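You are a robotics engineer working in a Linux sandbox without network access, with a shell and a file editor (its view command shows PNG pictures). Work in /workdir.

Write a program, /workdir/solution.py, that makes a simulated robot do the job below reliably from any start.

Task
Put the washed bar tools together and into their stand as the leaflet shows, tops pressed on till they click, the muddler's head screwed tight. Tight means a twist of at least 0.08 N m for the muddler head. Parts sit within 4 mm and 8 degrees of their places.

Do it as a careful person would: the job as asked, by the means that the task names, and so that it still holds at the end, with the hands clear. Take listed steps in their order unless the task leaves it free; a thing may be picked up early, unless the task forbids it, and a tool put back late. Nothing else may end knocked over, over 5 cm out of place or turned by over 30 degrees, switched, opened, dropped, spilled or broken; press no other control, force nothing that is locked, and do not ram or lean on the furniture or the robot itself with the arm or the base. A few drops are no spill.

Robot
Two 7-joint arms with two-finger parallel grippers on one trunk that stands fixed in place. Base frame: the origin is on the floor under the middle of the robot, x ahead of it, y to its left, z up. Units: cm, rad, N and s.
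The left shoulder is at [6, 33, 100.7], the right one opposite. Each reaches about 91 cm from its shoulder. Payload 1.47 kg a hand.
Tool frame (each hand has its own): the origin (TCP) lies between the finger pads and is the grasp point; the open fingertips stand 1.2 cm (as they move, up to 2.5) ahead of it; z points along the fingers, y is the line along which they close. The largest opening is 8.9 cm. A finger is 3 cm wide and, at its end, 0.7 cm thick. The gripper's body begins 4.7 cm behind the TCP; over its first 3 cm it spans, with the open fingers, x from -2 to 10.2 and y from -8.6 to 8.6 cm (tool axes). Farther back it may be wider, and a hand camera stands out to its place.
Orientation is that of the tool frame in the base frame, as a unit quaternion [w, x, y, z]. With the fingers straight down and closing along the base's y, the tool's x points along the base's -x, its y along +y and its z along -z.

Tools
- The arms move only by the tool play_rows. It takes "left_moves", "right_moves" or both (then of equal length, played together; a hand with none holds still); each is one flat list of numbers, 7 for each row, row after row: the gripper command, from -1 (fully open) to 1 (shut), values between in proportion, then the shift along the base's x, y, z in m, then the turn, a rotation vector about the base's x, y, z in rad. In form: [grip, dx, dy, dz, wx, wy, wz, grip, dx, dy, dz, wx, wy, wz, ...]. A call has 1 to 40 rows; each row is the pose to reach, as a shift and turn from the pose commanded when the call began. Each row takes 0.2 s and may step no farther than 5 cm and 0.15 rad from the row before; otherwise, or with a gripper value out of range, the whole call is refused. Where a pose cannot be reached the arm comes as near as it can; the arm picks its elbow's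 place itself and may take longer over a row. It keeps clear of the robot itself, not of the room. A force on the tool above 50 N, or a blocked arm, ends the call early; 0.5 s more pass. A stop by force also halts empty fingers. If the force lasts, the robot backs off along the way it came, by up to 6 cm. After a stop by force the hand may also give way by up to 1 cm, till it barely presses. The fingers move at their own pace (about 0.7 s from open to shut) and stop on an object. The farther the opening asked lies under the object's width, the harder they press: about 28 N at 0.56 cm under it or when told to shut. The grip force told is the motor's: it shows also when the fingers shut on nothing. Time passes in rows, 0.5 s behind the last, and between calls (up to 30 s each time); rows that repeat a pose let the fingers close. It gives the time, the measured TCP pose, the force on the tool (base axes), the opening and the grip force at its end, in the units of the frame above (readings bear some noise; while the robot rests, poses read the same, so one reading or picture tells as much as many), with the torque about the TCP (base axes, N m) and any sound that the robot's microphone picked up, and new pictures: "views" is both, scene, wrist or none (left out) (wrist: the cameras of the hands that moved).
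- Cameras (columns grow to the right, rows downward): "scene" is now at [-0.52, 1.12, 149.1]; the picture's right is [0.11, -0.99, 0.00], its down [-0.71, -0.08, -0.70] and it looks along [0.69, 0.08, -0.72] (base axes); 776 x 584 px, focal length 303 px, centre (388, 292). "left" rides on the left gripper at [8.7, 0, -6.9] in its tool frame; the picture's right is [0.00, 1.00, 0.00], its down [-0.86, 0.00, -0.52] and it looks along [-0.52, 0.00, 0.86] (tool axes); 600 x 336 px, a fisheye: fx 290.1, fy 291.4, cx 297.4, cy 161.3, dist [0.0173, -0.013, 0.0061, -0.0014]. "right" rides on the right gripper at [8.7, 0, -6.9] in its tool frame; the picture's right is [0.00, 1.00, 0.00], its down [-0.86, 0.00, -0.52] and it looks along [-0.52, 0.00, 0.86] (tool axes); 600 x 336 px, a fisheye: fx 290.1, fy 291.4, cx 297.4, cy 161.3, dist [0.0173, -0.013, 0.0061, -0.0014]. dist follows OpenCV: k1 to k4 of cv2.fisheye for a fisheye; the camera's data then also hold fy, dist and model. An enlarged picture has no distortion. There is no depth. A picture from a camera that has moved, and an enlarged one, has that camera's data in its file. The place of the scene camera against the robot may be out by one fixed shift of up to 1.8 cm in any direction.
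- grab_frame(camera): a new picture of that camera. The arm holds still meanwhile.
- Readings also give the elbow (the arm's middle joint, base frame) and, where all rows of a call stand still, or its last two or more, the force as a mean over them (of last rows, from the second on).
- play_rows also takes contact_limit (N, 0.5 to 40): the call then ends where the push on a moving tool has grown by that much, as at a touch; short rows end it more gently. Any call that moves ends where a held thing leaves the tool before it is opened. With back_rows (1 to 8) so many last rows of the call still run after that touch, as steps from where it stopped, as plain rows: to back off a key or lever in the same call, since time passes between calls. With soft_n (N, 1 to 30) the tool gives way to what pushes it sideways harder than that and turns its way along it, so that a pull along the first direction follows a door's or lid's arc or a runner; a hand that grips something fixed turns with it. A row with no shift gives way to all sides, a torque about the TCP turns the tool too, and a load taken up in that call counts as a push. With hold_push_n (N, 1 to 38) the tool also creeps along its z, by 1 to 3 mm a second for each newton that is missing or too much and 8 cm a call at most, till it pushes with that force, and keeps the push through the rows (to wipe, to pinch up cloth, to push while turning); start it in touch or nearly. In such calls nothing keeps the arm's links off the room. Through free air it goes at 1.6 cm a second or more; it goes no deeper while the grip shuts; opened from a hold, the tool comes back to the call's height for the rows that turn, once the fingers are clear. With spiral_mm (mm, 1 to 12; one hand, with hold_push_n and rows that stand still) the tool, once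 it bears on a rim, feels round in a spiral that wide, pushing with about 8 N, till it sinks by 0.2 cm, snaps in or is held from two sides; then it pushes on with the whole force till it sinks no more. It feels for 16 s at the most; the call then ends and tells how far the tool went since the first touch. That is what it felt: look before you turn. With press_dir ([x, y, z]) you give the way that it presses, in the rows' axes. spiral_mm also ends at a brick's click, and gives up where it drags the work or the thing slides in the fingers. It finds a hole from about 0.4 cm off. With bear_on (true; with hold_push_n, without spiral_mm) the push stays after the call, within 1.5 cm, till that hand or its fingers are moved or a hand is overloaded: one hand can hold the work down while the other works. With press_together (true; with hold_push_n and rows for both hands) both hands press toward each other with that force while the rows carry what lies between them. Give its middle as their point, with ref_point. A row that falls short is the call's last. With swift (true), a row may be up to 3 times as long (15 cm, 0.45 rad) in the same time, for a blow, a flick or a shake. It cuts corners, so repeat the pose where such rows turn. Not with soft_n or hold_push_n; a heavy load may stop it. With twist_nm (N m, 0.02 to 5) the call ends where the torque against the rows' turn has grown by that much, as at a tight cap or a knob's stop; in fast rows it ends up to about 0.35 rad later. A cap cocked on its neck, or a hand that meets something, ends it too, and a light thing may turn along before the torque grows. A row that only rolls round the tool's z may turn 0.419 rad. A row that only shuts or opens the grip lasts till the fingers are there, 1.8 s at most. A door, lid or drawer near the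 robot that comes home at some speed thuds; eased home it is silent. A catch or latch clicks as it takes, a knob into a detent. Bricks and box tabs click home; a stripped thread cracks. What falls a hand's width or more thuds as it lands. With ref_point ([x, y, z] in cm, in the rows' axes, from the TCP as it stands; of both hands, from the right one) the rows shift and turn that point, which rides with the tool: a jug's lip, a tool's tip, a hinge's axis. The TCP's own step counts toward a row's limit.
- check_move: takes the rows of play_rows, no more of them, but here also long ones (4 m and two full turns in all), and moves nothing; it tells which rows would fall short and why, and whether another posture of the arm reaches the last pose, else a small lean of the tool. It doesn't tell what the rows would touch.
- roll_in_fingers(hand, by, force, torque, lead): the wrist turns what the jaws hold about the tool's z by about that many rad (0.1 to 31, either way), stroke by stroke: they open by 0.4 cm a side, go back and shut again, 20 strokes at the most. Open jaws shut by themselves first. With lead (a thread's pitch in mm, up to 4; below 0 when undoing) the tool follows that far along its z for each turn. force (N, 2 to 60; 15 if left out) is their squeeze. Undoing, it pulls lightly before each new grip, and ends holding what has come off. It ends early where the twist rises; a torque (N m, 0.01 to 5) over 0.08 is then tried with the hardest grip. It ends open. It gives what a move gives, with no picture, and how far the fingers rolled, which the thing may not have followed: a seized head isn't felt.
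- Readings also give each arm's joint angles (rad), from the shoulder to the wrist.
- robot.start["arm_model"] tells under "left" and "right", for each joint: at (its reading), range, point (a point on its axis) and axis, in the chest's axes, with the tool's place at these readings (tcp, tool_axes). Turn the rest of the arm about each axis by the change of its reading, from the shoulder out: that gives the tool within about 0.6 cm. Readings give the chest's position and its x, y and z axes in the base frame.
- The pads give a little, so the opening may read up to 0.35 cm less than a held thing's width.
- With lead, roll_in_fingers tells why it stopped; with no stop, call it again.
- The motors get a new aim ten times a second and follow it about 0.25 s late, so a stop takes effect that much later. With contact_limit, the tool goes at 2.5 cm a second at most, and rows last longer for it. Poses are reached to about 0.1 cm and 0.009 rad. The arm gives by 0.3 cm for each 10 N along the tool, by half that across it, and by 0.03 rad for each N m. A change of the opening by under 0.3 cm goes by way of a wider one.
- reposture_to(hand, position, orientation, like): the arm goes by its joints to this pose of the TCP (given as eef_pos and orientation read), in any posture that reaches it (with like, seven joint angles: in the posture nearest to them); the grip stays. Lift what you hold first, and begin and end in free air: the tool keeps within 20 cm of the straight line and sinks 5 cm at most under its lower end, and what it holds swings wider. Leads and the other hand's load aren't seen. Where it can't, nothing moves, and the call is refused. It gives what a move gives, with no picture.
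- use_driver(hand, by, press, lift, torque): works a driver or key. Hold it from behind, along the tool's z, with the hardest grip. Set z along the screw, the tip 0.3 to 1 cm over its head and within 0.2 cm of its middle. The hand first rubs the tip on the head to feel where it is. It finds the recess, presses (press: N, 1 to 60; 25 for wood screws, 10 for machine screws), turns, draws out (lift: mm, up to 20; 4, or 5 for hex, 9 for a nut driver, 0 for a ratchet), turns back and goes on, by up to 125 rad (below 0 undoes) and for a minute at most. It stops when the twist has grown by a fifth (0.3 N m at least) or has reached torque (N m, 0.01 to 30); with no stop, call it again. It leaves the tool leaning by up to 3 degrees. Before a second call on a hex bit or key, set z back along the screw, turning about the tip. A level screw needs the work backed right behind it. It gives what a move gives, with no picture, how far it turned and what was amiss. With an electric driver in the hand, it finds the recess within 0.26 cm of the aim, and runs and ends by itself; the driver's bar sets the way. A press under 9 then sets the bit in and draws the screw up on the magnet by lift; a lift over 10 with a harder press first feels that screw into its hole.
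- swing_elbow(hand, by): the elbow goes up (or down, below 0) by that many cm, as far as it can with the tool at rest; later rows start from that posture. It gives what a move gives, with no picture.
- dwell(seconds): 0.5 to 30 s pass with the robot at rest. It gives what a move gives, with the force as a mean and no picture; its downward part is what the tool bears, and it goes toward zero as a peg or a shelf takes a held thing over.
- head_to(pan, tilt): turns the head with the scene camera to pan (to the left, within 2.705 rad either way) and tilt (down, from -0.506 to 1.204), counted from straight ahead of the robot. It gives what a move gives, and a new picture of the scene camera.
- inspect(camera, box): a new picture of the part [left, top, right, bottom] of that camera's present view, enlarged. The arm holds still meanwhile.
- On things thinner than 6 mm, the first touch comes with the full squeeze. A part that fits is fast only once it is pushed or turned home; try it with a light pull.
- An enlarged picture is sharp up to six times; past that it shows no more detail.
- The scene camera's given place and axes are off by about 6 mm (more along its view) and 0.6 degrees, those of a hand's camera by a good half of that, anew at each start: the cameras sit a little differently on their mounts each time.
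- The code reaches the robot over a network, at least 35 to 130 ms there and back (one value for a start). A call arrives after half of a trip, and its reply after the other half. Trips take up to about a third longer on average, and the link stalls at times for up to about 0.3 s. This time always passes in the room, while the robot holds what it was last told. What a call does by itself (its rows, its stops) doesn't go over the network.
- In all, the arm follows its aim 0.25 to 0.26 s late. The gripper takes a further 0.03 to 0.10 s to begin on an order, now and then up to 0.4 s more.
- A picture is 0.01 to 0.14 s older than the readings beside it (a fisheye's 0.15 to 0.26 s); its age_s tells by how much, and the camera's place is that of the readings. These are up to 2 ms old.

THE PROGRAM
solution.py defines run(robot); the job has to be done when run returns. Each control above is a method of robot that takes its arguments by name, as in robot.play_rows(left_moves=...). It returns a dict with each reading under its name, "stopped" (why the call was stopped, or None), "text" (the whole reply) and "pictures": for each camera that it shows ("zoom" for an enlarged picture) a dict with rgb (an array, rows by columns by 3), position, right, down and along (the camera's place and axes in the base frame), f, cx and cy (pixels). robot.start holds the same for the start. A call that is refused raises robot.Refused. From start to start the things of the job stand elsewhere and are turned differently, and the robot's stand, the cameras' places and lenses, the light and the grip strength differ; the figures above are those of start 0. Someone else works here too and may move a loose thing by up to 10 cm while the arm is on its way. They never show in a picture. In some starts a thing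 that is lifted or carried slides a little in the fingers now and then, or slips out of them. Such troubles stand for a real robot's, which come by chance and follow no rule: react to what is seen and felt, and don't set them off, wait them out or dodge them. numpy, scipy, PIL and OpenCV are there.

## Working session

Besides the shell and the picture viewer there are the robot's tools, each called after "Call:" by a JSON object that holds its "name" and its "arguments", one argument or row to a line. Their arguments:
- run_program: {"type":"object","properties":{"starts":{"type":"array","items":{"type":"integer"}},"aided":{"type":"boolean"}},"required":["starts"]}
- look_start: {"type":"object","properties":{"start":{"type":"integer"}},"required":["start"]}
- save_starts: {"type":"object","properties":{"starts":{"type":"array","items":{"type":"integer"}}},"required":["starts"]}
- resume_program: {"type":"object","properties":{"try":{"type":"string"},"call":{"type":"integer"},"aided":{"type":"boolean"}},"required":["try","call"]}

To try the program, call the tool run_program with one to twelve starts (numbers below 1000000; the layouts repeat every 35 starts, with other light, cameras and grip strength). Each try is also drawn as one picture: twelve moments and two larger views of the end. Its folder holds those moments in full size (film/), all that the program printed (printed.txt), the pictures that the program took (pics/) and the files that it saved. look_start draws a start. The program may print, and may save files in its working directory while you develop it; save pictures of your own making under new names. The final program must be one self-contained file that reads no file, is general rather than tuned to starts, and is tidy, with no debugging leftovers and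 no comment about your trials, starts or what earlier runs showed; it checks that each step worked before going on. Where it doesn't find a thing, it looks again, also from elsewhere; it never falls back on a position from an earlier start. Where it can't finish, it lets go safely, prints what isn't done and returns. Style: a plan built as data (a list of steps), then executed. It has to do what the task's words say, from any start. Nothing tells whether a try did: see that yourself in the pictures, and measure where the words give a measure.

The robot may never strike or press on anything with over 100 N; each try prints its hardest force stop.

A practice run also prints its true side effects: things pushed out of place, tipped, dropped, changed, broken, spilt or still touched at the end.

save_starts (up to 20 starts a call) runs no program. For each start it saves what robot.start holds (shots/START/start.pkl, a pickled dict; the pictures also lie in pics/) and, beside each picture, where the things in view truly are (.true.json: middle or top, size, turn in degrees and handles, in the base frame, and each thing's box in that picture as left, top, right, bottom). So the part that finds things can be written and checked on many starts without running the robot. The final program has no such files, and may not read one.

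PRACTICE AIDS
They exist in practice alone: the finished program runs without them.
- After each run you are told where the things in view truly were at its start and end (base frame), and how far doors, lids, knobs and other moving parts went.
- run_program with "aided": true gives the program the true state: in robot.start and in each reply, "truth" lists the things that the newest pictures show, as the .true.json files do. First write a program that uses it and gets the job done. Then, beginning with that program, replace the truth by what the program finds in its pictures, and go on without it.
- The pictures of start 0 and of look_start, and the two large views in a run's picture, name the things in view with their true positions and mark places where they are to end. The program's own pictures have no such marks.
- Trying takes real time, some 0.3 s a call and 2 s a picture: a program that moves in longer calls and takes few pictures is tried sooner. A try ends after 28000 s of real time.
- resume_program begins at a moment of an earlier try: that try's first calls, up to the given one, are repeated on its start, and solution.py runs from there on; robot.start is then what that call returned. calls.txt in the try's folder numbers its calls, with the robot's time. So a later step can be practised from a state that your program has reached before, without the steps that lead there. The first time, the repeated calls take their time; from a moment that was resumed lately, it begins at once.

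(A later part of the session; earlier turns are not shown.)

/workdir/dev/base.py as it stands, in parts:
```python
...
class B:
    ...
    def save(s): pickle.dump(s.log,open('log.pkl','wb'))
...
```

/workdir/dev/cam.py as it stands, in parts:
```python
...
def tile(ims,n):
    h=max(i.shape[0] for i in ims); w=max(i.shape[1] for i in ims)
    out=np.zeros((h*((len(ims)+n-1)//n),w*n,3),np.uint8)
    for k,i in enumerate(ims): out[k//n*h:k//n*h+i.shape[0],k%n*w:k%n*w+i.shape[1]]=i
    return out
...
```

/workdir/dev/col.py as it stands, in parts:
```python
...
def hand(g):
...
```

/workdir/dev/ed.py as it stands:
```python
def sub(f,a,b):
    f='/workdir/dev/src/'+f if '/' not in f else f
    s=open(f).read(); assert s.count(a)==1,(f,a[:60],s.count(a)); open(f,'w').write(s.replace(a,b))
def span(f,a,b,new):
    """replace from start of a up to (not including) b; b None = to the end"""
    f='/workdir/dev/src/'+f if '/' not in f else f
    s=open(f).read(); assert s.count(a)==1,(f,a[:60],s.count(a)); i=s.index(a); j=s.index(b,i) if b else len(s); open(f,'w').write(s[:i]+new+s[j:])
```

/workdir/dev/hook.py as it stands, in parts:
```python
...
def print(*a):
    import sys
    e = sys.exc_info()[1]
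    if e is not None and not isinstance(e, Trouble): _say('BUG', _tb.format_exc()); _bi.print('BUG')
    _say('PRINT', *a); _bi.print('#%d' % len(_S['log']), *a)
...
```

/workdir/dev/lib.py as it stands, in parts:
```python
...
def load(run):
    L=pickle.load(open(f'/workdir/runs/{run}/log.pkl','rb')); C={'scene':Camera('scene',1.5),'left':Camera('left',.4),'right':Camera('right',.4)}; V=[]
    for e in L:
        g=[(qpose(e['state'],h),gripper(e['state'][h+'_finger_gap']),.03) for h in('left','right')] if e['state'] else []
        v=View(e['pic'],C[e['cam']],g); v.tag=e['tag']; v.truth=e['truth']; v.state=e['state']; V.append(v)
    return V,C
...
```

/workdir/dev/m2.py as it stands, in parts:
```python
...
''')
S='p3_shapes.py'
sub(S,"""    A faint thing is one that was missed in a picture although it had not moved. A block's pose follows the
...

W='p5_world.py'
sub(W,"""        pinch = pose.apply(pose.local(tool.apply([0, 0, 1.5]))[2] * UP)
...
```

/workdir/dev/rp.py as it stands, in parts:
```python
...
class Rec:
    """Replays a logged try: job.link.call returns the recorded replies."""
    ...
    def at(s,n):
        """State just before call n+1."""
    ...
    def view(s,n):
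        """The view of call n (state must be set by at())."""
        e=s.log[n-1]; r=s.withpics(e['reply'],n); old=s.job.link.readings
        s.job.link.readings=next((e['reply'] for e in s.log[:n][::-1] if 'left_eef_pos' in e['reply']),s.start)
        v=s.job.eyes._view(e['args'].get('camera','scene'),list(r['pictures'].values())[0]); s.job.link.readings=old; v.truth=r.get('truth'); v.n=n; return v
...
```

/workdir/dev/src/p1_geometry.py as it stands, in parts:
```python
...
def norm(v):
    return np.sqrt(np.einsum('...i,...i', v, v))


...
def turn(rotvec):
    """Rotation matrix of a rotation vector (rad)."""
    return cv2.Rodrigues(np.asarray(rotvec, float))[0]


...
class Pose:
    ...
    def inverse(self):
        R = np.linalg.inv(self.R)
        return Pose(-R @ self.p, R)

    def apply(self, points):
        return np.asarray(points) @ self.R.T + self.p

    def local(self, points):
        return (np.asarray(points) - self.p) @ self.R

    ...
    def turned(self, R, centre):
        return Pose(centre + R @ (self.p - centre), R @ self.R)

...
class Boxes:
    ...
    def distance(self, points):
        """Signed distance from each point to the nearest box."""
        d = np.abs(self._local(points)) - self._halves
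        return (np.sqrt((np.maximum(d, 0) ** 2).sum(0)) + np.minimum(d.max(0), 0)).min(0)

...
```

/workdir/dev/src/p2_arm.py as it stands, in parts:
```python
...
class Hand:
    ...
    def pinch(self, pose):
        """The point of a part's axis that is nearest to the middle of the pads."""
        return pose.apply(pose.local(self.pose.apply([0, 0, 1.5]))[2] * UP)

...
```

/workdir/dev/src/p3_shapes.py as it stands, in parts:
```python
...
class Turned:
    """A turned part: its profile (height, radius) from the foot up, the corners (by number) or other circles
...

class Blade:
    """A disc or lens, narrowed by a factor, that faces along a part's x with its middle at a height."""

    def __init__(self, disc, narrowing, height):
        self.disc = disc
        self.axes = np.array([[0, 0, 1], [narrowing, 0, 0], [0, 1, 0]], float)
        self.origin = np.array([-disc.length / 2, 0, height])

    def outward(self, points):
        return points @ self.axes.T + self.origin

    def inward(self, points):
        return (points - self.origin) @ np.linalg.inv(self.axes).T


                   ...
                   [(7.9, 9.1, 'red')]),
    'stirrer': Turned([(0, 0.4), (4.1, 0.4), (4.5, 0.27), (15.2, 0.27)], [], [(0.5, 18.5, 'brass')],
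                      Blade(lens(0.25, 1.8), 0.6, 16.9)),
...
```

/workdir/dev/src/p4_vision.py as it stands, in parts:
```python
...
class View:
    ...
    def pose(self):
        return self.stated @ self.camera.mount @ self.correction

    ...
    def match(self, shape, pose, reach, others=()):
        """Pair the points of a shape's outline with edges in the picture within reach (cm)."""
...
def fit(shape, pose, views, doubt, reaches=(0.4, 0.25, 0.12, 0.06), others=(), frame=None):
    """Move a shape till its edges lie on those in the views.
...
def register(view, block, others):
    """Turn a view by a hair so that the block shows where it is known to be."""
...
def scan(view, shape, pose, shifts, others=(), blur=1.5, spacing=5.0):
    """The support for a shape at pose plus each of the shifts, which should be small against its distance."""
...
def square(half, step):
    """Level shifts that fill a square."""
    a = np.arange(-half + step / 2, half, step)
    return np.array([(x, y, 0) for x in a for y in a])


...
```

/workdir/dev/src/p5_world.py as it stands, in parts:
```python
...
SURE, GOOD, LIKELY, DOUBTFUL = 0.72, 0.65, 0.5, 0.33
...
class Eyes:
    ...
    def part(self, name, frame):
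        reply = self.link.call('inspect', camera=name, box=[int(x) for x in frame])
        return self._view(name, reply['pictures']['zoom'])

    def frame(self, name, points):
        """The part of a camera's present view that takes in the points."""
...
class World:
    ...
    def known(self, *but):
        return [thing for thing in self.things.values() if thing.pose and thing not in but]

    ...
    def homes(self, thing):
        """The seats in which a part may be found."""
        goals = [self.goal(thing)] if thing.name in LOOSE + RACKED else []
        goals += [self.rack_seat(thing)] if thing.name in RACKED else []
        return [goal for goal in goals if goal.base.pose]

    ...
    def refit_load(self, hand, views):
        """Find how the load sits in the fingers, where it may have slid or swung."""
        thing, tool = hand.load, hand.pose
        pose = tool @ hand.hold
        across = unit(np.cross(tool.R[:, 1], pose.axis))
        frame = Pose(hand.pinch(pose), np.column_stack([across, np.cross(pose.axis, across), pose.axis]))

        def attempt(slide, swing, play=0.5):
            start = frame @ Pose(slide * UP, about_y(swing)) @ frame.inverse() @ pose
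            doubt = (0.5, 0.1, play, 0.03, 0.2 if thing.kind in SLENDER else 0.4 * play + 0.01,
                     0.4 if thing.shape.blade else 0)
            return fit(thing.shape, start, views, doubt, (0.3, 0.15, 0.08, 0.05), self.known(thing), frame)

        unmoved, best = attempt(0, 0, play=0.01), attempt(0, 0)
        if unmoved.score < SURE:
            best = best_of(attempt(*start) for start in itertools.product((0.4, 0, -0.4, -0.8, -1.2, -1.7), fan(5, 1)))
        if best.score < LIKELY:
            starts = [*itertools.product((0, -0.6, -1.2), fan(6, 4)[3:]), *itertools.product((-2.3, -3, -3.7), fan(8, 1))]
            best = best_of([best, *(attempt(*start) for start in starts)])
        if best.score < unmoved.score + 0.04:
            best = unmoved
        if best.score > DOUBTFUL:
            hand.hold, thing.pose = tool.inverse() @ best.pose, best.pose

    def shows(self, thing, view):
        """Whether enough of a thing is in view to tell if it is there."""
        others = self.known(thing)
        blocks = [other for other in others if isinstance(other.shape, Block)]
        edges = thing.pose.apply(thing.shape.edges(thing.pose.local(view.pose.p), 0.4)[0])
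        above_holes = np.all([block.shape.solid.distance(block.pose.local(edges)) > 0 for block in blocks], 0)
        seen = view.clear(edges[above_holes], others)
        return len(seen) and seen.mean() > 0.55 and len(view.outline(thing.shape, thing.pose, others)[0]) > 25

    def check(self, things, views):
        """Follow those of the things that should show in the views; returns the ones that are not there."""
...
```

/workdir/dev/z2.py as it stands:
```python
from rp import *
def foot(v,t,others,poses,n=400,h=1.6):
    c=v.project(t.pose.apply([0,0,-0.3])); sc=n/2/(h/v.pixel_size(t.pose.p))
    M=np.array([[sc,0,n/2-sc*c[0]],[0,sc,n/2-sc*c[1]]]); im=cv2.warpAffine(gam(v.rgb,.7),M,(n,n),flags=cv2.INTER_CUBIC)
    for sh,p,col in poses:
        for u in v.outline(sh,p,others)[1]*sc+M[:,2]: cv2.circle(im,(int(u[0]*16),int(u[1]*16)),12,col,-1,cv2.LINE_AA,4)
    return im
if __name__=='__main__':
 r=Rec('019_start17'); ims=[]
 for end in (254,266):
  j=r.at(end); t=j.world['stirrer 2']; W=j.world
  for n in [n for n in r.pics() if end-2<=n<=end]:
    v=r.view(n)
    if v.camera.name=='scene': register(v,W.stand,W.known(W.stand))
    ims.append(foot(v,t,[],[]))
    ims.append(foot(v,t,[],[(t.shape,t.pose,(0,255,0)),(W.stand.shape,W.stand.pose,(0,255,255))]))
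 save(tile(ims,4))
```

View /tmp/a.png

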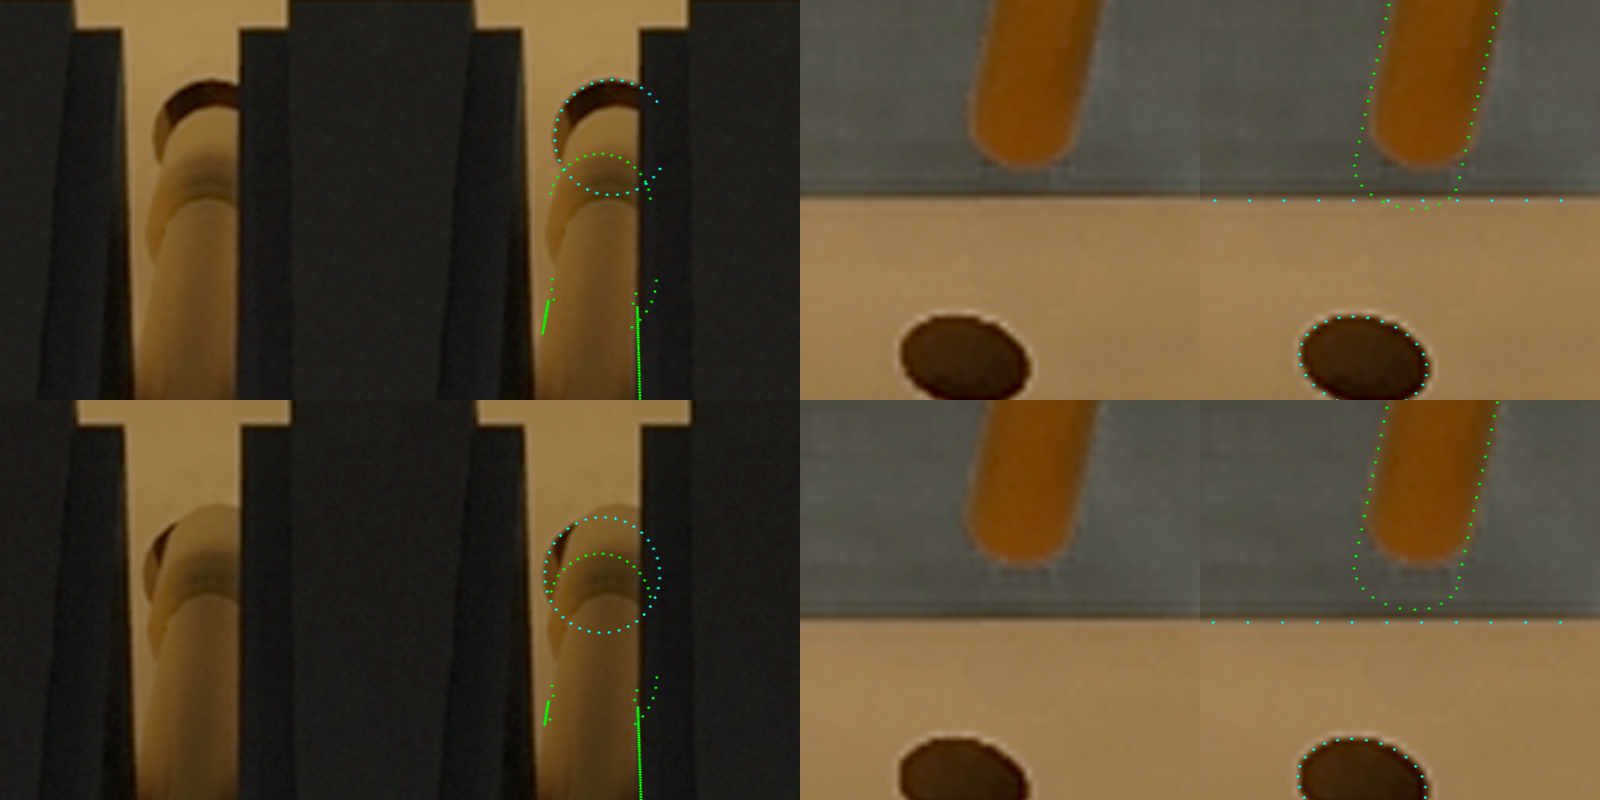

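```bash
cd /workdir/runs; python3 - <<'E'
import glob,re,collections
C=collections.defaultdict(list)
for f in sorted(glob.glob('01[359]_start*/trace.txt')):
    c=collections.Counter(); ok=set()
    for l in open(f):
        m=re.search(r' lower (.*?) (True|False) short',l)
        if m:
            c[m[1]]+=m[2]=='False'
    print(f.split('/')[0],{k:v for k,v in c.items() if v})
E
grep -h "PRINT" 01[359]_start*/trace.txt | sed 's/^#[0-9]* t[0-9]* PRINT //' | cut -c1-70 | sort | uniq -c | sort -rn | head -40; sed -n 377,400p 019_start17/trace.txt | cut -c1-200
```

```text
013_start0 {}
013_start1 {}
013_start13 {}
013_start15 {}
013_start2 {}
013_start4 {}
013_start5 {'large thimble': 16}
013_start9 {'stirrer 2': 1, 'large thimble': 1, 'pick 4': 21}
015_start10 {}
015_start11 {'julep': 6, 'small thimble': 3}
015_start12 {}
015_start13 {'body': 2}
015_start14 {}
015_start15 {}
015_start16 {'stirrer 1': 4}
015_start17 {'stirrer 2': 1}
015_start18 {}
015_start19 {}
019_start1 {}
019_start10 {}
019_start12 {'stirrer 1': 1}
019_start17 {'stirrer 2': 85, 'stirrer 1': 32}
019_start37 {}
019_start39 {'pourer': 2}
019_start41 {'stirrer 2': 1, 'julep': 1}
019_start42 {'body': 1, 'pourer': 1}
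019_start43 {}
019_start47 {'bottle': 1}
     23 all done
     17 top: no grip on the top keeps clear of the other things
     15 cap: the top is not in its place
     10 top: the body is not in its place
      9 body: the body is not in sight
      7 pick 4: no longer in place: stand
      6 the stirrer 2 does not go in
      5 top: the top is not in sight
      5 reamer: the reamer is not in sight
      5 large thimble: no grip on the large thimble keeps clear of the other t
      4 no longer in place: red syrup
      3 body: the body is not where it was
      2 top: the top left the fingers
      2 the stirrer 1 does not go in
      2 the hand finds no room to set the julep down
      2 pick 4: the pick 4 does not go in
      2 body: the body left the fingers
      1 top: no longer in place: red syrup
      1 there is no clear way on with the pick 4
      1 the top is not where it was
      1 the left hand stopped: stopped in row 1 (left hand): the arm was block
      1 the large thimble is the other way round
      1 the cap left the fingers
      1 the bottle left the fingers
      1 stirrer 2: no longer in place: head
      1 pick 4: there is no clear way on with the pick 4
      1 pick 3: the pick 3 is not where it was
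      1 not done: put body, press_on top, press_on cap, put handle, put head, 
      1 not done: put body, press_on top, press_on cap
      1 not done: press_on top, press_on cap, put reamer, put large thimble, p
      1 not done: press_on top, press_on cap
      1 not done: press_on cap
      1 no longer in place: small thimble
      1 no longer in place: large thimble
      1 no longer in place: handle
      1 no grip on the cap keeps clear of the other things
      1 large thimble: the large thimble is not where it was
      1 large thimble: no longer in place: red syrup
      1 head: the large thimble does not go in
      1 head: the head is not where it was
#1396 t1846 ===== put julep
#1396 t1846 transfer julep NONE (3s)
#1396 t1846 transfer julep NONE (2s)
#1396 t1846 rescue julep [63.18 -32.52 80.60] tilt 0.3 yaw 0 right p45 h-105 r0.9 o2.9 -> right p45 h75 r1.3 o2.9 m1.4 w1.14 stand (14s)
#1403 t1881 confirm julep [63.25 -32.53 80.60] tilt 0.3 yaw -0 score 0.90 TRUE d[ 0.07 -0.01 -0.01] yaw 0.0 {'tilt': 0} stand [56.17 -8.24] (4s)
#1408 t1892    play_rows right {'contact_limit': 3} [] stopped in row 7 (right hand): the force on the tool changed by as much as was asked; the  [63.64, -31.02, 86.61] F [-0.1, 0.6, 1.2] T [0.0, 0.04
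#1410 t1894 close_on julep gap 1.16 of 1.14 F[-0.2 -0.1 -0.5] (3s)
#1411 t1897 PRINT the hand finds no room to set the julep down
#1411 t1897 PRINT the hand finds no room to set the julep down
#1412 t1901    play_rows right {'contact_limit': 2} [] stopped in row 13 (right hand): the force on the tool changed by as much as was asked; the [63.74, -30.95, 89.81] F [0.3, -0.5, -0.6] T [-0.01, 0
#1429 t1932 fit_fallen julep at [57.1 -3.3 82.5] views 3: [67.49 -4.96 80.12] tilt 3.5 yaw 2 score -0.00 (13s)
#1440 t1962 fit_fallen julep at [ 63.3 -32.5  82.5] views 3: [63.18 -32.52 80.60] tilt 0.3 yaw -6 score 0.84 (9s)
#1440 t1962 hunt julep [63.18 -32.52 80.60] tilt 0.3 yaw -6 TRUE d[-0.04  0.01 -0.01] yaw -6.0 {'tilt': 0} (119s)
#1440 t1962 identify [('cap', 'None', False)] (1s)
#1440 t1962 ===== put julep
#1440 t1962 transfer julep NONE (3s)
#1440 t1962 transfer julep NONE (3s)
#1440 t1962 rescue julep [63.18 -32.52 80.60] tilt 0.3 yaw -6 right p45 h-96 r0.6 o2.9 -> right p45 h90 r1.6 o2.9 m1.4 w1.14 stand (20s)
#1447 t2005 confirm julep [63.21 -32.49 80.60] tilt 0.5 yaw -6 score 0.88 TRUE d[ 0.04  0.06 -0.01] yaw -6.0 {'tilt': 0} stand [56.17 -8.24] (4s)
#1452 t2012 close_on julep gap 1.15 of 1.14 F[-0.3  0.2 -0.5] (2s)
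#1458 t2031 in hand julep [62.09 -8.24 85.10] tilt 1.4 yaw -180 moved [-0.01  0.05 -1.39] score 0.84 n20 TRUE d[-0.03 -0.11 -0.02] yaw 180.0 {'tilt': 1}
#1465 t2044    play_rows right {'contact_limit': 3} [] stopped in row 26 (right hand): the force on the tool changed by as much as was asked; the [62.16, -9.76, 89.61] F [1.1, 1.3, 1.3] T [0.02, -0.03
#1465 t2044 lower julep True short 0.01 off [-0.01 -0.04] (12s)
#1469 t2047 confirm julep [62.16 -8.24 80.80] tilt 0.3 yaw -180 score 0.87 TRUE d[-0.05 -0.07 -0.01] yaw 180.0 {'tilt': 0} stand [56.18 -8.23] (4s)
```

```bash
cd /workdir/dev; cat > z3.py <<'E'
# collect in-hand sightings with the place where the foot then went in
from rp import *
import re
def cases(run,kinds):
    r=Rec(run); T=open(r.dir+'/trace.txt').read().splitlines(); pend=[]
    for l in T:
        m=re.match(r'#(\d+) t\d+ in hand (.*?) \[',l)
        if m: pend.append((int(m[1]),m[2]))
        if 'close_on' in l: pend=[]
        m=re.match(r'#(\d+) t\d+ lower (.*?) True short (\S+)',l)
        if m:
            n,name=int(m[1]),m[2]
            if name.rstrip(' 1234') in kinds and abs(float(m[3]))<.3:
                j=r.at(n); t=j.world[name]; h=[h for h in j.hands if h.load is t]
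                if h:
                    h=h[0]; g=min(j.world.homes(t),key=lambda g:norm(g.pose.p-t.pose.p)); foot=h.pose.local(g.pose.p)
                    for k,_ in (pend if len(pend)<4 else pend[:2]+pend[-2:]):
                        if r.log[k-1]['args'].get('camera')=='scene': yield r,k,name,h.name,foot
            pend=[]
def setup(r,k,name,hn):
    j=r.at(k-1); W=j.world; h=j.eyes.hands[hn]; t=W[name]; t.pose=h.pose@h.hold
    V=[r.view(k-1),r.view(k)]
    b=min((W.stand,W.rack),key=lambda b:b.shape.solid.distance(b.pose.local(t.pose.p[None])).min()); register(V[1],b,W.known(b))
    return j,W,h,t,V
if __name__=='__main__':
    out=[]
    for run in sys.argv[2:]:
        try:
            for r,k,name,hn,foot in cases(run,('stirrer','julep','pick','pourer')):
                j,W,h,t,V=setup(r,k,name,hn); e0=(t.pose.p-h.pose.apply(foot)); W.refit_load(h,V); e=(t.pose.p-h.pose.apply(foot))
                out.append((run,k,name,e0,e))
        except Exception as ex: print(run,repr(ex))
    pickle.dump(out,open(sys.argv[1],'wb'))
E
cat > z4.py <<'E'
import pickle,sys,numpy as np
np.set_printoptions(precision=2,suppress=True)
for tag in sys.argv[1:]:
  O=sum((pickle.load(open(f'/tmp/{tag}{i}.pkl','rb')) for i in (0,1)),[]); print(tag)
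  for kind in ('stirrer','julep','pick','pourer'):
    A=[o for o in O if o[2].startswith(kind)]; E=np.array([o[4] for o in A]); E0=np.array([o[3] for o in A]); d=np.hypot(*E[:,:2].T); d0=np.hypot(*E0[:,:2].T)
    print(' ',kind,len(A),'mean',E.mean(0),'sd',E.std(0),'d50/90',np.percentile(d,[50,90]),'| before',np.percentile(d0,[50,90]))
    print('     ',[(o[0][1:3]+o[0][9:].rjust(3,'_'),o[1],tuple(np.round(o[4],2).tolist())) for o,x in zip(A,d) if x>.24])
E
cat > z3.sh <<'E'
cd /workdir/dev; R=($(ls -d ../runs/01[59]_start* | xargs -n1 basename)); export OMP_NUM_THREADS=1
python3 z3.py /tmp/${1}0.pkl ${R[@]:0:10} & python3 z3.py /tmp/${1}1.pkl ${R[@]:10} ; wait; python3 z4.py $1
E
time bash z3.sh old
```

```text
oldTraceback (most recent call last):
  File "/workdir/dev/z4.py", line 6, in <module>
    A=[o for o in O if o[2].startswith(kind)]; E=np.array([o[4] for o in A]); E0=np.array([o[3] for o in A]); d=np.hypot(*E[:,:2].T); d0=np.hypot(*E0[:,:2].T)
                                                                                                                          ~^^^^^^
IndexError: too many indices for array: array is 1-dimensional, but 2 were indexed

real	0m20.994s
user	0m25.251s
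sys	0m2.919s
```

```bash
cd /workdir/dev; python3 - <<'E'
s=open('z3.py').read()
s=s.replace("j=r.at(n); t=j.world[name]; h=[h for h in j.hands if h.load is t]","j=r.at(n-1); j.link.readings=r.log[n-1]['reply']; t=j.world[name]; h=[h for h in j.hands if h.load is t]")
open('z3.py','w').write(s)
E
time bash z3.sh old
```

```text
old
  stirrer 81 mean [-0.09  0.05 -0.01] sd [0.11 0.07 0.03] d50/90 [0.12 0.28] | before [0.14 0.26]
      [('19_17', 266, (-0.2, 0.18, -0.02)), ('19_17', 456, (-0.27, 0.07, -0.01)), ('19_17', 620, (-0.18, 0.16, -0.02)), ('19_17', 633, (-0.3, 0.17, -0.02)), ('19_17', 805, (-0.23, 0.12, 0.02)), ('19_17', 817, (-0.36, 0.09, 0.02)), ('19_17', 941, (-0.23, 0.09, 0.0)), ('19_17', 952, (-0.21, 0.12, 0.0)), ('19_17', 993, (-0.34, 0.09, 0.0)), ('19_17', 1371, (-0.14, 0.22, -0.03)), ('19_17', 1504, (-0.28, 0.04, -0.0)), ('19_17', 1602, (-0.29, 0.05, -0.02)), ('19_17', 1657, (-0.3, 0.07, -0.01)), ('19_17', 1823, (-0.35, 0.1, 0.02)), ('19_17', 1915, (-0.28, 0.04, -0.01))]
  julep 24 mean [0.05 0.01 0.01] sd [0.09 0.07 0.02] d50/90 [0.06 0.25] | before [0.1  0.21]
      [('15_11', 211, (0.24, 0.14, 0.02)), ('15_11', 223, (0.23, 0.1, 0.01)), ('15_11', 268, (0.27, 0.15, 0.02)), ('15_11', 278, (0.21, 0.11, 0.02))]
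  pick 80 mean [ 0.03 -0.    0.01] sd [0.05 0.06 0.05] d50/90 [0.07 0.12] | before [0.09 0.18]
      []
  pourer 25 mean [0.04 0.02 0.03] sd [0.07 0.04 0.04] d50/90 [0.07 0.14] | before [0.08 0.18]
      [('19_39', 421, (0.25, 0.08, 0.02))]
real	1m25.440s
user	2m16.882s
sys	0m4.002s
```

```bash
cd /workdir/dev; cat > _e.py <<'E'
from ed import *
sub('p3_shapes','''class Blade:
''','''class Foot(namedtuple('Foot', 'shape height')):
    """The edges of a part up to a height."""

    def edges(self, eye, step):
        points, tangents = self.shape.edges(eye, step)
        return points[points[:, 2] < self.height], tangents[points[:, 2] < self.height]

    def patches(self, eye):
        return ()


class Blade:
''')
sub('p5_world','''        if best.score > DOUBTFUL:
            hand.hold, thing.pose = tool.inverse() @ best.pose, best.pose
''','''        if best.score > DOUBTFUL:
            thing.pose = self.by_its_foot(thing, best.pose, frame.p, views) if thing.shape.blade else best.pose
            hand.hold = tool.inverse() @ thing.pose

    def by_its_foot(self, thing, pose, pinch, views):
        """The pose swung about the pinch till the foot fits; a blade near the lens outweighs it in the whole fit."""
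        shifts = square(0.5, 0.03)
        scores = sum(scan(view, Foot(thing.shape, 1.0), pose, shifts, self.known(thing), blur=0.8, spacing=1.5)
                     for view in views)
        lever = pose.p - pinch
        shift = shifts[np.argmax(scores - 0.3 * norm(shifts) ** 2)]
        return pose.turned(turn(np.cross(lever, shift) / (lever @ lever)), pinch)
''')
E
cat ed.py; python3 _e.py; sed -i "s/('stirrer','julep','pick','pourer')):/('stirrer','julep')):/" z3.py; sed -i "s/'julep','pick','pourer'/'julep'/" z4.py; time bash z3.sh new
```

```text
def sub(f,a,b):
    f='/workdir/dev/src/'+f if '/' not in f else f
    s=open(f).read(); assert s.count(a)==1,(f,a[:60],s.count(a)); open(f,'w').write(s.replace(a,b))
def span(f,a,b,new):
    """replace from start of a up to (not including) b; b None = to the end"""
    f='/workdir/dev/src/'+f if '/' not in f else f
    s=open(f).read(); assert s.count(a)==1,(f,a[:60],s.count(a)); i=s.index(a); j=s.index(b,i) if b else len(s); open(f,'w').write(s[:i]+new+s[j:])
new
  stirrer 81 mean [-0.09  0.05 -0.01] sd [0.11 0.07 0.03] d50/90 [0.12 0.28] | before [0.14 0.26]
      [('19_17', 266, (-0.2, 0.18, -0.02)), ('19_17', 456, (-0.27, 0.07, -0.01)), ('19_17', 620, (-0.18, 0.16, -0.02)), ('19_17', 633, (-0.3, 0.17, -0.02)), ('19_17', 805, (-0.23, 0.12, 0.02)), ('19_17', 817, (-0.36, 0.09, 0.02)), ('19_17', 941, (-0.23, 0.09, 0.0)), ('19_17', 952, (-0.21, 0.12, 0.0)), ('19_17', 993, (-0.34, 0.09, 0.0)), ('19_17', 1371, (-0.14, 0.22, -0.03)), ('19_17', 1504, (-0.28, 0.04, -0.0)), ('19_17', 1602, (-0.29, 0.05, -0.02)), ('19_17', 1657, (-0.3, 0.07, -0.01)), ('19_17', 1823, (-0.35, 0.1, 0.02)), ('19_17', 1915, (-0.28, 0.04, -0.01))]
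  julep 24 mean [0.05 0.01 0.01] sd [0.09 0.07 0.02] d50/90 [0.06 0.25] | before [0.1  0.21]
      [('15_11', 211, (0.24, 0.14, 0.02)), ('15_11', 223, (0.23, 0.1, 0.01)), ('15_11', 268, (0.27, 0.15, 0.02)), ('15_11', 278, (0.21, 0.11, 0.02))]Traceback (most recent call last):
  File "/workdir/dev/_e.py", line 2, in <module>
    sub('p3_shapes','''class Blade:
    ~~~^^^^^^^^^^^^^^^^^^^^^^^^^^^^
    ''','''class Foot(namedtuple('Foot', 'shape height')):
    ^^^^^^^^^^^^^^^^^^^^^^^^^^^^^^^^^^^^^^^^^^^^^^^^^^^^^^
    ...<10 lines>...
    class Blade:
    ^^^^^^^^^^^^
    ''')
    ^^^^
  File "/workdir/dev/ed.py", line 3, in sub
    s=open(f).read(); assert s.count(a)==1,(f,a[:60],s.count(a)); open(f,'w').write(s.replace(a,b))
      ~~~~^^^
FileNotFoundError: [Errno 2] No such file or directory: '/workdir/dev/src/p3_shapes'

real	0m57.771s
user	1m23.820s
sys	0m3.086s
```

```bash
cd /workdir/dev; sed -i "s#f='/workdir/dev/src/'+f if '/' not in f else f#f='/workdir/dev/src/'+f.removesuffix('.py')+'.py' if '/' not in f else f#" ed.py; python3 _e.py && time bash z3.sh new
```

```text
new
  stirrer 81 mean [ 0.08  0.02 -0.01] sd [0.11 0.07 0.03] d50/90 [0.11 0.23] | before [0.14 0.26]
      [('15_16', 232, (0.29, 0.03, -0.12)), ('19_17', 254, (0.26, 0.05, -0.03)), ('19_17', 1163, (0.37, 0.14, -0.0)), ('19_17', 1173, (0.23, 0.13, -0.02)), ('19_37', 170, (0.18, 0.22, 0.01)), ('19_37', 272, (0.39, 0.08, -0.01)), ('19_41', 179, (-0.25, 0.02, -0.01))]
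  julep 24 mean [ 0.01 -0.    0.01] sd [0.07 0.07 0.02] d50/90 [0.08 0.16] | before [0.1  0.21]
      []
real	0m59.712s
user	1m27.806s
sys	0m3.200s
```

```bash
cd /workdir/dev; cat > z5.py <<'E'
from z3 import *
from z2 import foot as fimg
ims=[]
for run,ks in eval(sys.argv[1]):
  for r,k,name,hn,foot in cases(run,('stirrer','julep')):
    if k in ks:
        j,W,h,t,V=setup(r,k,name,hn); W.refit_load(h,V); tr=t.pose+(h.pose.apply(foot)-t.pose.p)
        for v in V: ims.append(fimg(v,t,W.known(t),[(Foot(t.shape,1.),t.pose,(0,255,0)),(Foot(t.shape,1.),tr,(255,0,255))],n=260,h=1.1))
save(tile(ims,6))
E
OMP_NUM_THREADS=1 python3 z5.py "[('015_start16',(232,)),('019_start17',(254,266,1163)),('019_start37',(170,272)),('019_start41',(179,)),('015_start11',(211,)),('019_start1',range(300)),('019_start43',range(200))]"
```

```text
(no output)
```

View /tmp/a.png

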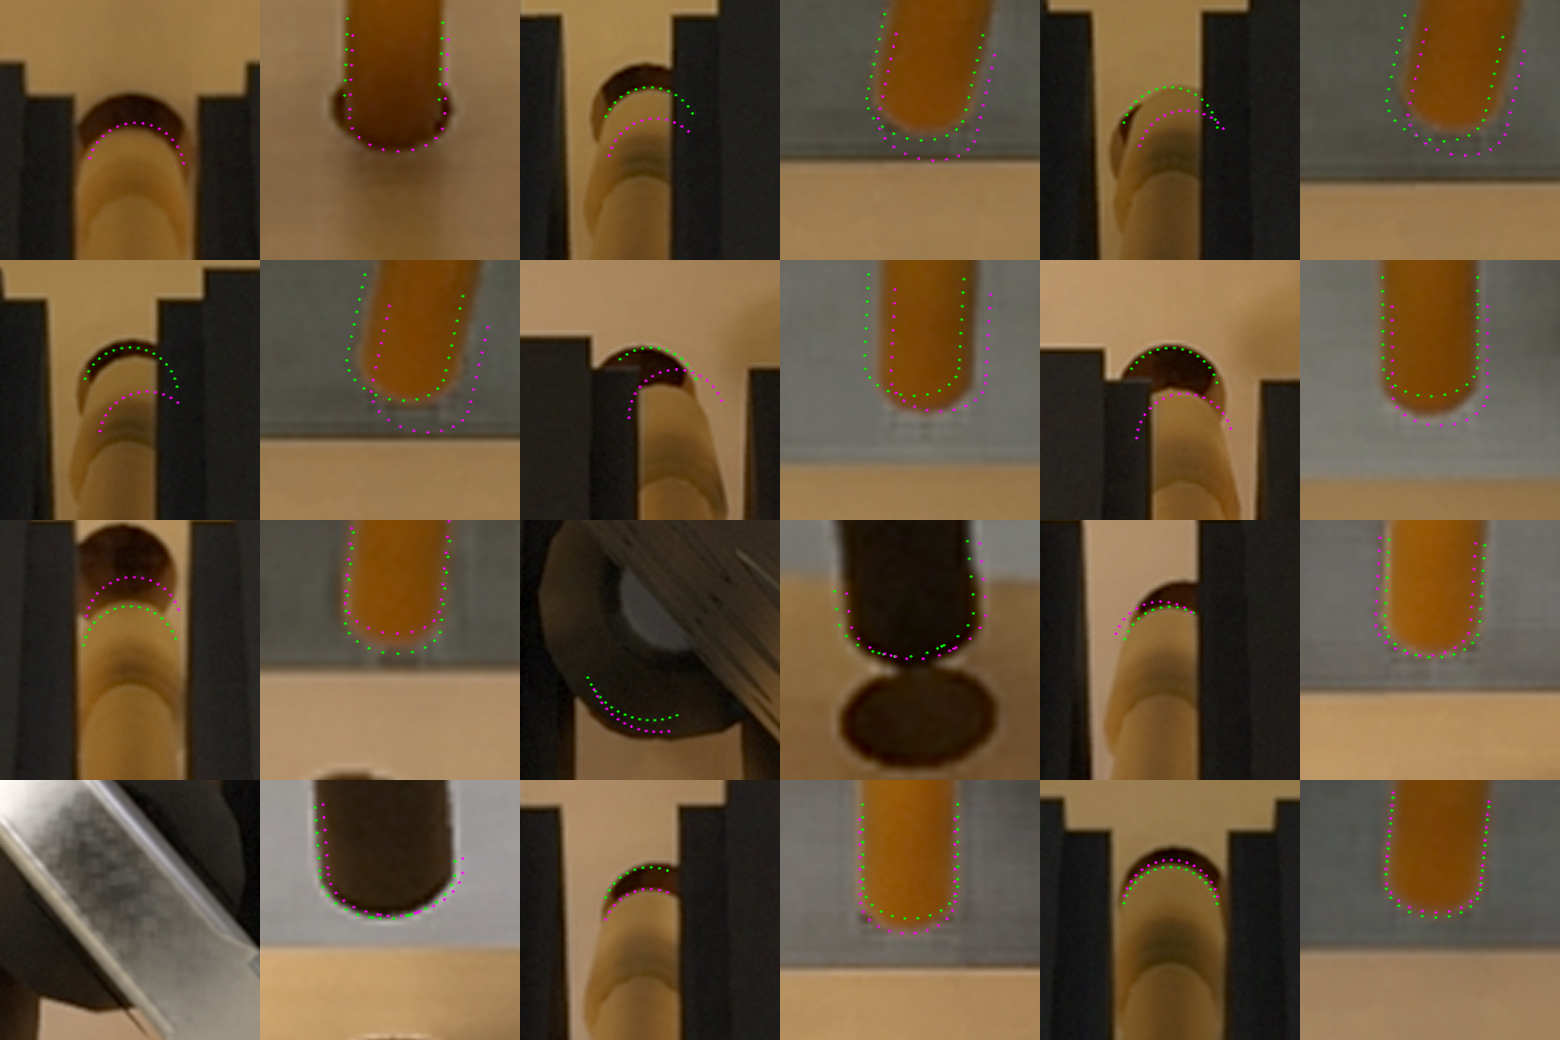

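```bash
cd /workdir/dev; cat > _e.py <<'E'
from ed import *
span('p3_shapes','class Foot(','class Blade:','''class Foot:
    """The lowest stretch of a part."""

    def __init__(self, shape, height):
        self.shape, self.height, self.skin = shape, height, shape.skin

    def edges(self, eye, step):
        points, tangents = self.shape.edges(eye, step)
        return points[points[:, 2] < self.height], tangents[points[:, 2] < self.height]

    def patches(self, eye):
        return ()


''')
span('p5_world','''        if best.score > DOUBTFUL:
            thing.pose = self.by_its_foot''','    def shows(','''        if best.score > DOUBTFUL:
            hand.hold, thing.pose = tool.inverse() @ best.pose, best.pose
        if thing.shape.blade:  # Near the hand's lens a blade outweighs the foot, which the head sees better.
            foot = fit(Foot(thing.shape, 1.5), thing.pose, views[1:], (0, 0, 0, 0.1, 0.1, 0), (0.5, 0.25, 0.12),
                       self.known(thing), frame)
            if foot.score > GOOD:
                hand.hold, thing.pose = tool.inverse() @ foot.pose, foot.pose

''')
E
python3 _e.py && time bash z3.sh new
```

```text
new
  stirrer 81 mean [-0.03  0.03 -0.01] sd [0.16 0.08 0.03] d50/90 [0.16 0.28] | before [0.14 0.26]
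      [('15_16', 272, (0.3, 0.07, -0.12)), ('19_17', 266, (-0.2, 0.18, -0.02)), ('19_17', 456, (-0.27, 0.07, -0.01)), ('19_17', 620, (-0.18, 0.16, -0.02)), ('19_17', 633, (-0.3, 0.17, -0.02)), ('19_17', 817, (-0.36, 0.09, 0.02)), ('19_17', 941, (-0.23, 0.09, 0.0)), ('19_17', 952, (-0.21, 0.12, 0.0)), ('19_17', 993, (-0.34, 0.09, 0.0)), ('19_17', 1371, (-0.14, 0.22, -0.03)), ('19_17', 1504, (-0.28, 0.04, -0.0)), ('19_17', 1602, (-0.29, 0.05, -0.02)), ('19_17', 1657, (-0.3, 0.07, -0.01)), ('19_17', 1785, (0.23, -0.09, -0.01)), ('19_17', 1823, (-0.35, 0.1, 0.02)), ('19_17', 1915, (-0.28, 0.04, -0.01))]
  julep 24 mean [-0.01 -0.01  0.01] sd [0.07 0.05 0.02] d50/90 [0.07 0.13] | before [0.1  0.21]
      []
real	1m14.511s
user	1m48.930s
sys	0m4.048s
```

```bash
cd /workdir/dev; cat > _e.py <<'E'
from ed import *
span('p5_world','''        if thing.shape.blade:  #''','    def shows(','''        if thing.shape.blade:
            thing.pose = self.by_its_foot(thing, frame, views[-1])
            hand.hold = tool.inverse() @ thing.pose

    def by_its_foot(self, thing, pinch, view):
        """A load's pose, swung about the pinch till its foot fits; near the hand's lens a blade outweighs the foot."""
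        foot, others, shifts = Foot(thing.shape, 1.0), self.known(thing), square(0.6, 0.04)
        scores = scan(view, foot, thing.pose, shifts, others, blur=0.6, spacing=1) - 0.3 * norm(shifts) ** 2
        lever = thing.pose.p - pinch.p
        start = thing.pose.turned(turn(np.cross(lever, shifts[scores.argmax()]) / (lever @ lever)), pinch.p)
        found = fit(foot, start, [view], (0, 0, 0, 0.1, 0.1, 0), (0.12, 0.08), others, pinch)
        import os
        if os.environ.get('DBG'): print('%.2f %.2f' % (scores.max(), found.score), found.pose.p - thing.pose.p)
        return found.pose if found.score > LIKELY else thing.pose

''')
E
python3 _e.py && time bash z3.sh new; DBG=1 OMP_NUM_THREADS=1 python3 z5.py "[('015_start16',range(300)),('019_start17',(254,266,456,620,633,817,1163,1785)),('019_start37',(170,272))]"
```

```text
new
  stirrer 81 mean [ 0.16 -0.04 -0.01] sd [0.12 0.08 0.03] d50/90 [0.2  0.32] | before [0.14 0.26]
      [('15_16', 232, (0.38, 0.04, -0.12)), ('15_16', 242, (0.3, 0.05, -0.12)), ('15_16', 262, (0.28, 0.08, -0.12)), ('15_16', 272, (0.3, 0.07, -0.12)), ('19_17', 254, (0.41, -0.05, -0.02)), ('19_17', 266, (0.36, -0.03, -0.01)), ('19_17', 412, (0.24, -0.06, 0.02)), ('19_17', 446, (0.31, -0.13, -0.01)), ('19_17', 456, (0.29, -0.12, 0.0)), ('19_17', 586, (0.21, -0.16, -0.01)), ('19_17', 620, (0.36, -0.07, -0.02)), ('19_17', 633, (0.33, -0.04, -0.01)), ('19_17', 774, (0.25, -0.09, -0.01)), ('19_17', 984, (0.2, -0.16, 0.01)), ('19_17', 993, (0.21, -0.13, 0.01)), ('19_17', 1163, (0.42, 0.01, -0.0)), ('19_17', 1173, (0.39, 0.0, -0.02)), ('19_17', 1381, (0.24, -0.03, -0.02)), ('19_17', 1492, (0.28, -0.09, -0.01)), ('19_17', 1504, (0.23, -0.08, -0.0)), ('19_17', 1612, (0.22, -0.1, -0.01)), ('19_17', 1645, (0.28, -0.05, 0.01)), ('19_17', 1657, (0.28,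 -0.07, -0.0)), ('19_17', 1773, (0.23, -0.1, -0.01)), ('19_17', 1785, (0.23, -0.09, -0.01)), ('19_17', 1818, (0.28, -0.14, 0.02)), ('19_17', 1823, (0.25, -0.04, 0.03)), ('19_17', 1915, (0.25, -0.1, 0.0)), ('19_17', 1924, (0.29, -0.11, 0.0)), ('19_17', 2463, (0.26, -0.18, -0.01))]
  julep 24 mean [-0.01 -0.01  0.01] sd [0.07 0.05 0.02] d50/90 [0.07 0.14] | before [0.1  0.21]
      []
0.79 0.77 [ 0.055 -0.009  0.   ]
0.66 0.63 [ 0.008 -0.005 -0.   ]
0.65 0.50 [ 0.562 -0.003  0.011]
0.77 0.79 [0.434 0.004 0.01 ]
0.77 0.80 [ 0.468 -0.036  0.008]
0.80 0.79 [ 0.237 -0.03   0.008]
0.78 0.86 [ 0.534 -0.227 -0.004]
0.77 0.86 [ 0.564 -0.205  0.014]
0.78 0.87 [ 0.557 -0.185  0.01 ]
0.77 0.86 [ 0.539 -0.234 -0.001]
0.74 0.86 [ 0.629 -0.211  0.012]
0.77 0.86 [ 0.545 -0.196  0.011]
0.81 0.86 [ 0.375 -0.192  0.003]
0.84 0.88 [ 0.306 -0.15   0.005]
0.86 0.88 [ 0.114  0.06  -0.001]
0.86 0.88 [0.18 0.09 0.  ]
real	1m8.293s
user	1m39.869s
sys	0m3.363s
```

View /tmp/a.png

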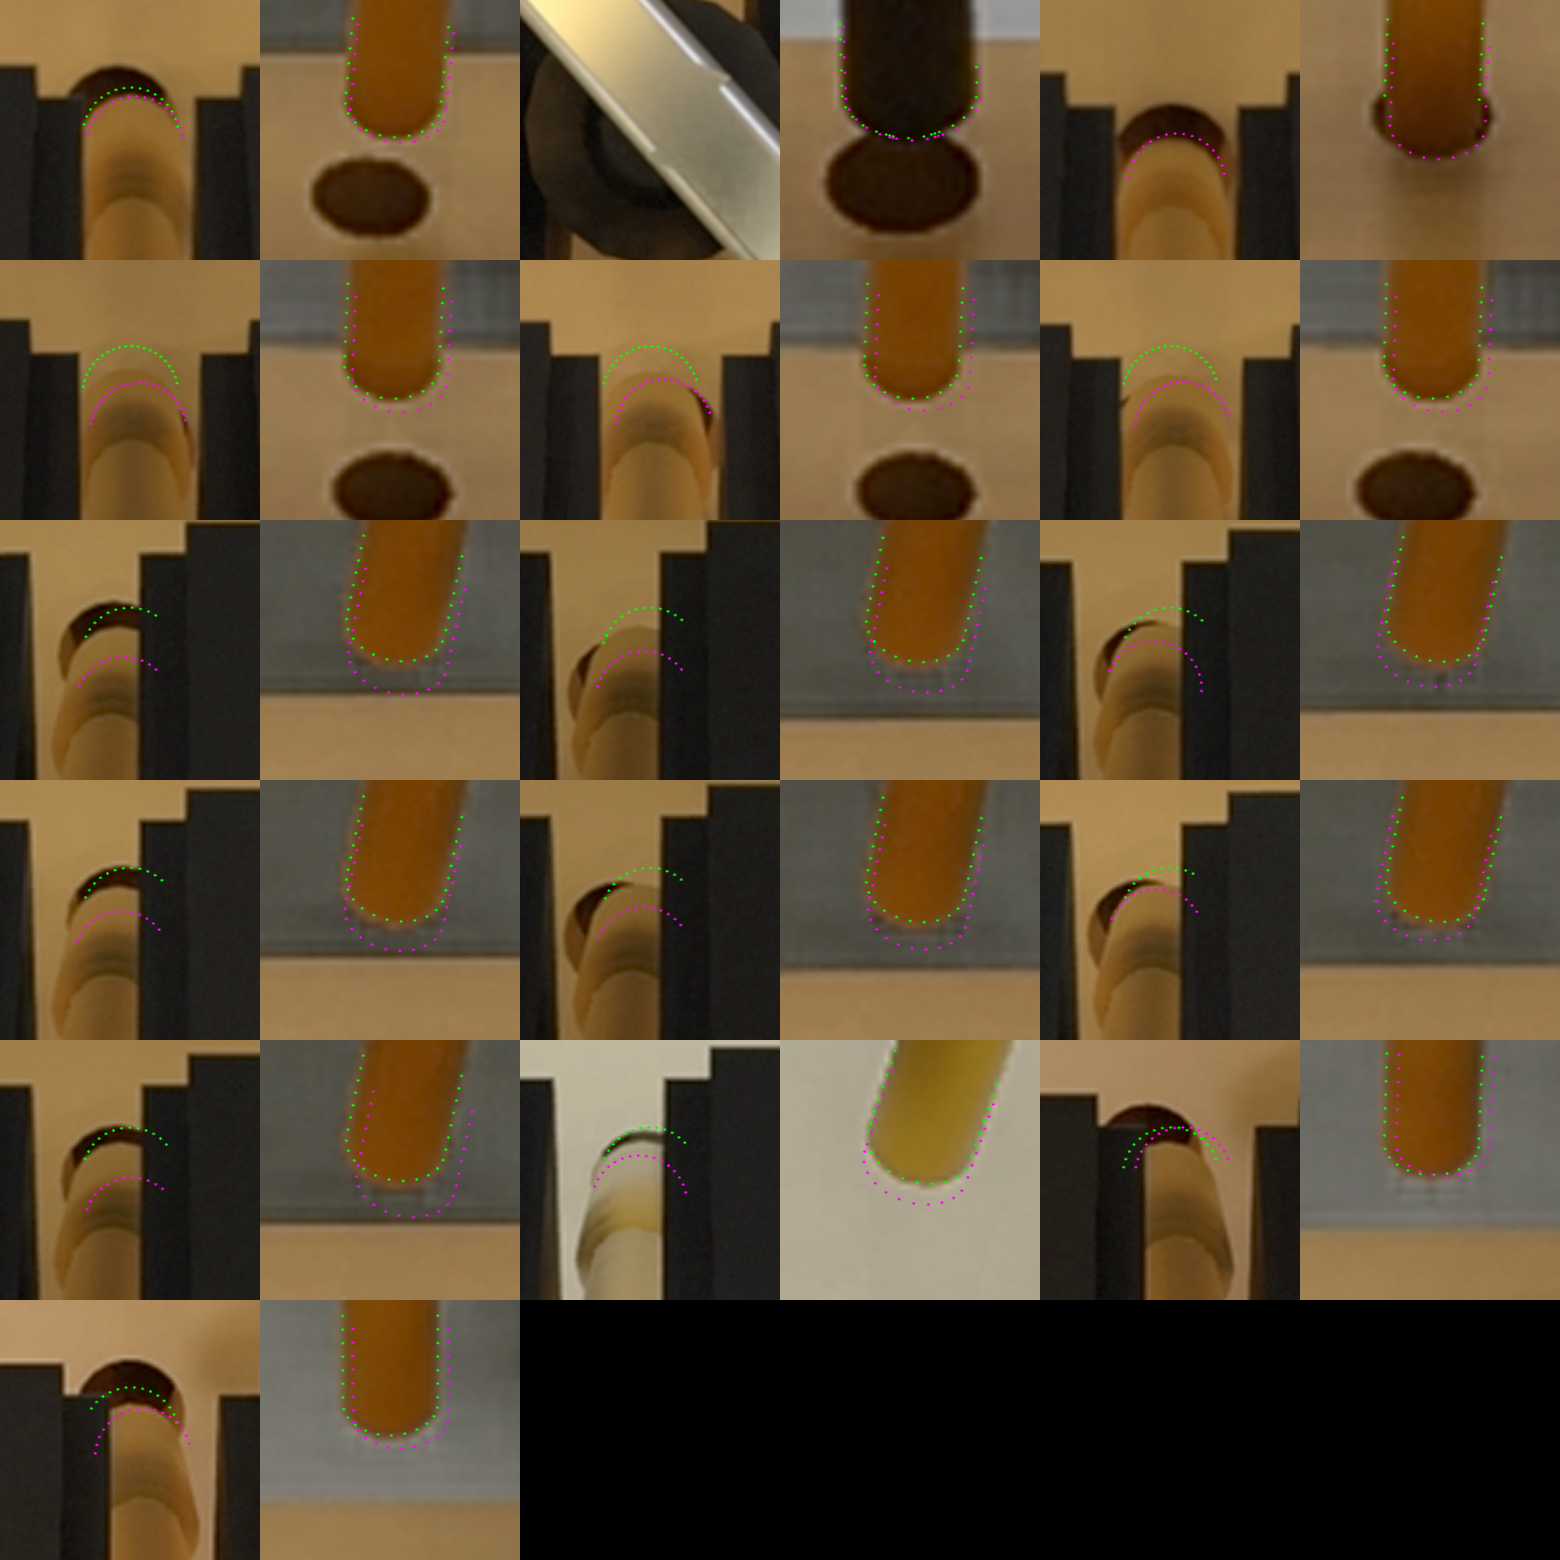

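```bash
cd /workdir/dev; cat > _e.py <<'E'
from ed import *
sub('p3_shapes',"Turned([(0, 0.4), (4.1, 0.4), (4.5, 0.27), (15.2, 0.27)], [], [(0.5, 18.5, 'brass')],","Turned([(0, 0.25), (0.15, 0.4), (4.1, 0.4), (4.5, 0.27), (15.2, 0.27)], [], [(0.5, 18.5, 'brass')],")
E
python3 _e.py && time bash z3.sh new; DBG=1 OMP_NUM_THREADS=1 python3 z5.py "[('015_start16',range(300)),('019_start17',(254,266,456,620,633,817,1163,1785)),('019_start37',(170,272))]" >/dev/null
```

```text
new
  stirrer 81 mean [ 0.01 -0.   -0.01] sd [0.13 0.07 0.06] d50/90 [0.12 0.22] | before [0.14 0.26]
      [('15_13', 253, (-0.27, 0.07, -0.02)), ('19_10', 230, (0.48, 0.04, -0.45)), ('19_17', 254, (0.27, -0.01, -0.03)), ('19_17', 1163, (0.27, 0.06, -0.01)), ('19_17', 1173, (0.25, 0.05, -0.02)), ('19_41', 258, (-0.22, -0.11, -0.01))]
  julep 24 mean [-0.01 -0.01  0.01] sd [0.07 0.05 0.02] d50/90 [0.07 0.14] | before [0.1  0.21]
      []
real	0m52.287s
user	1m18.437s
sys	0m3.105s
```

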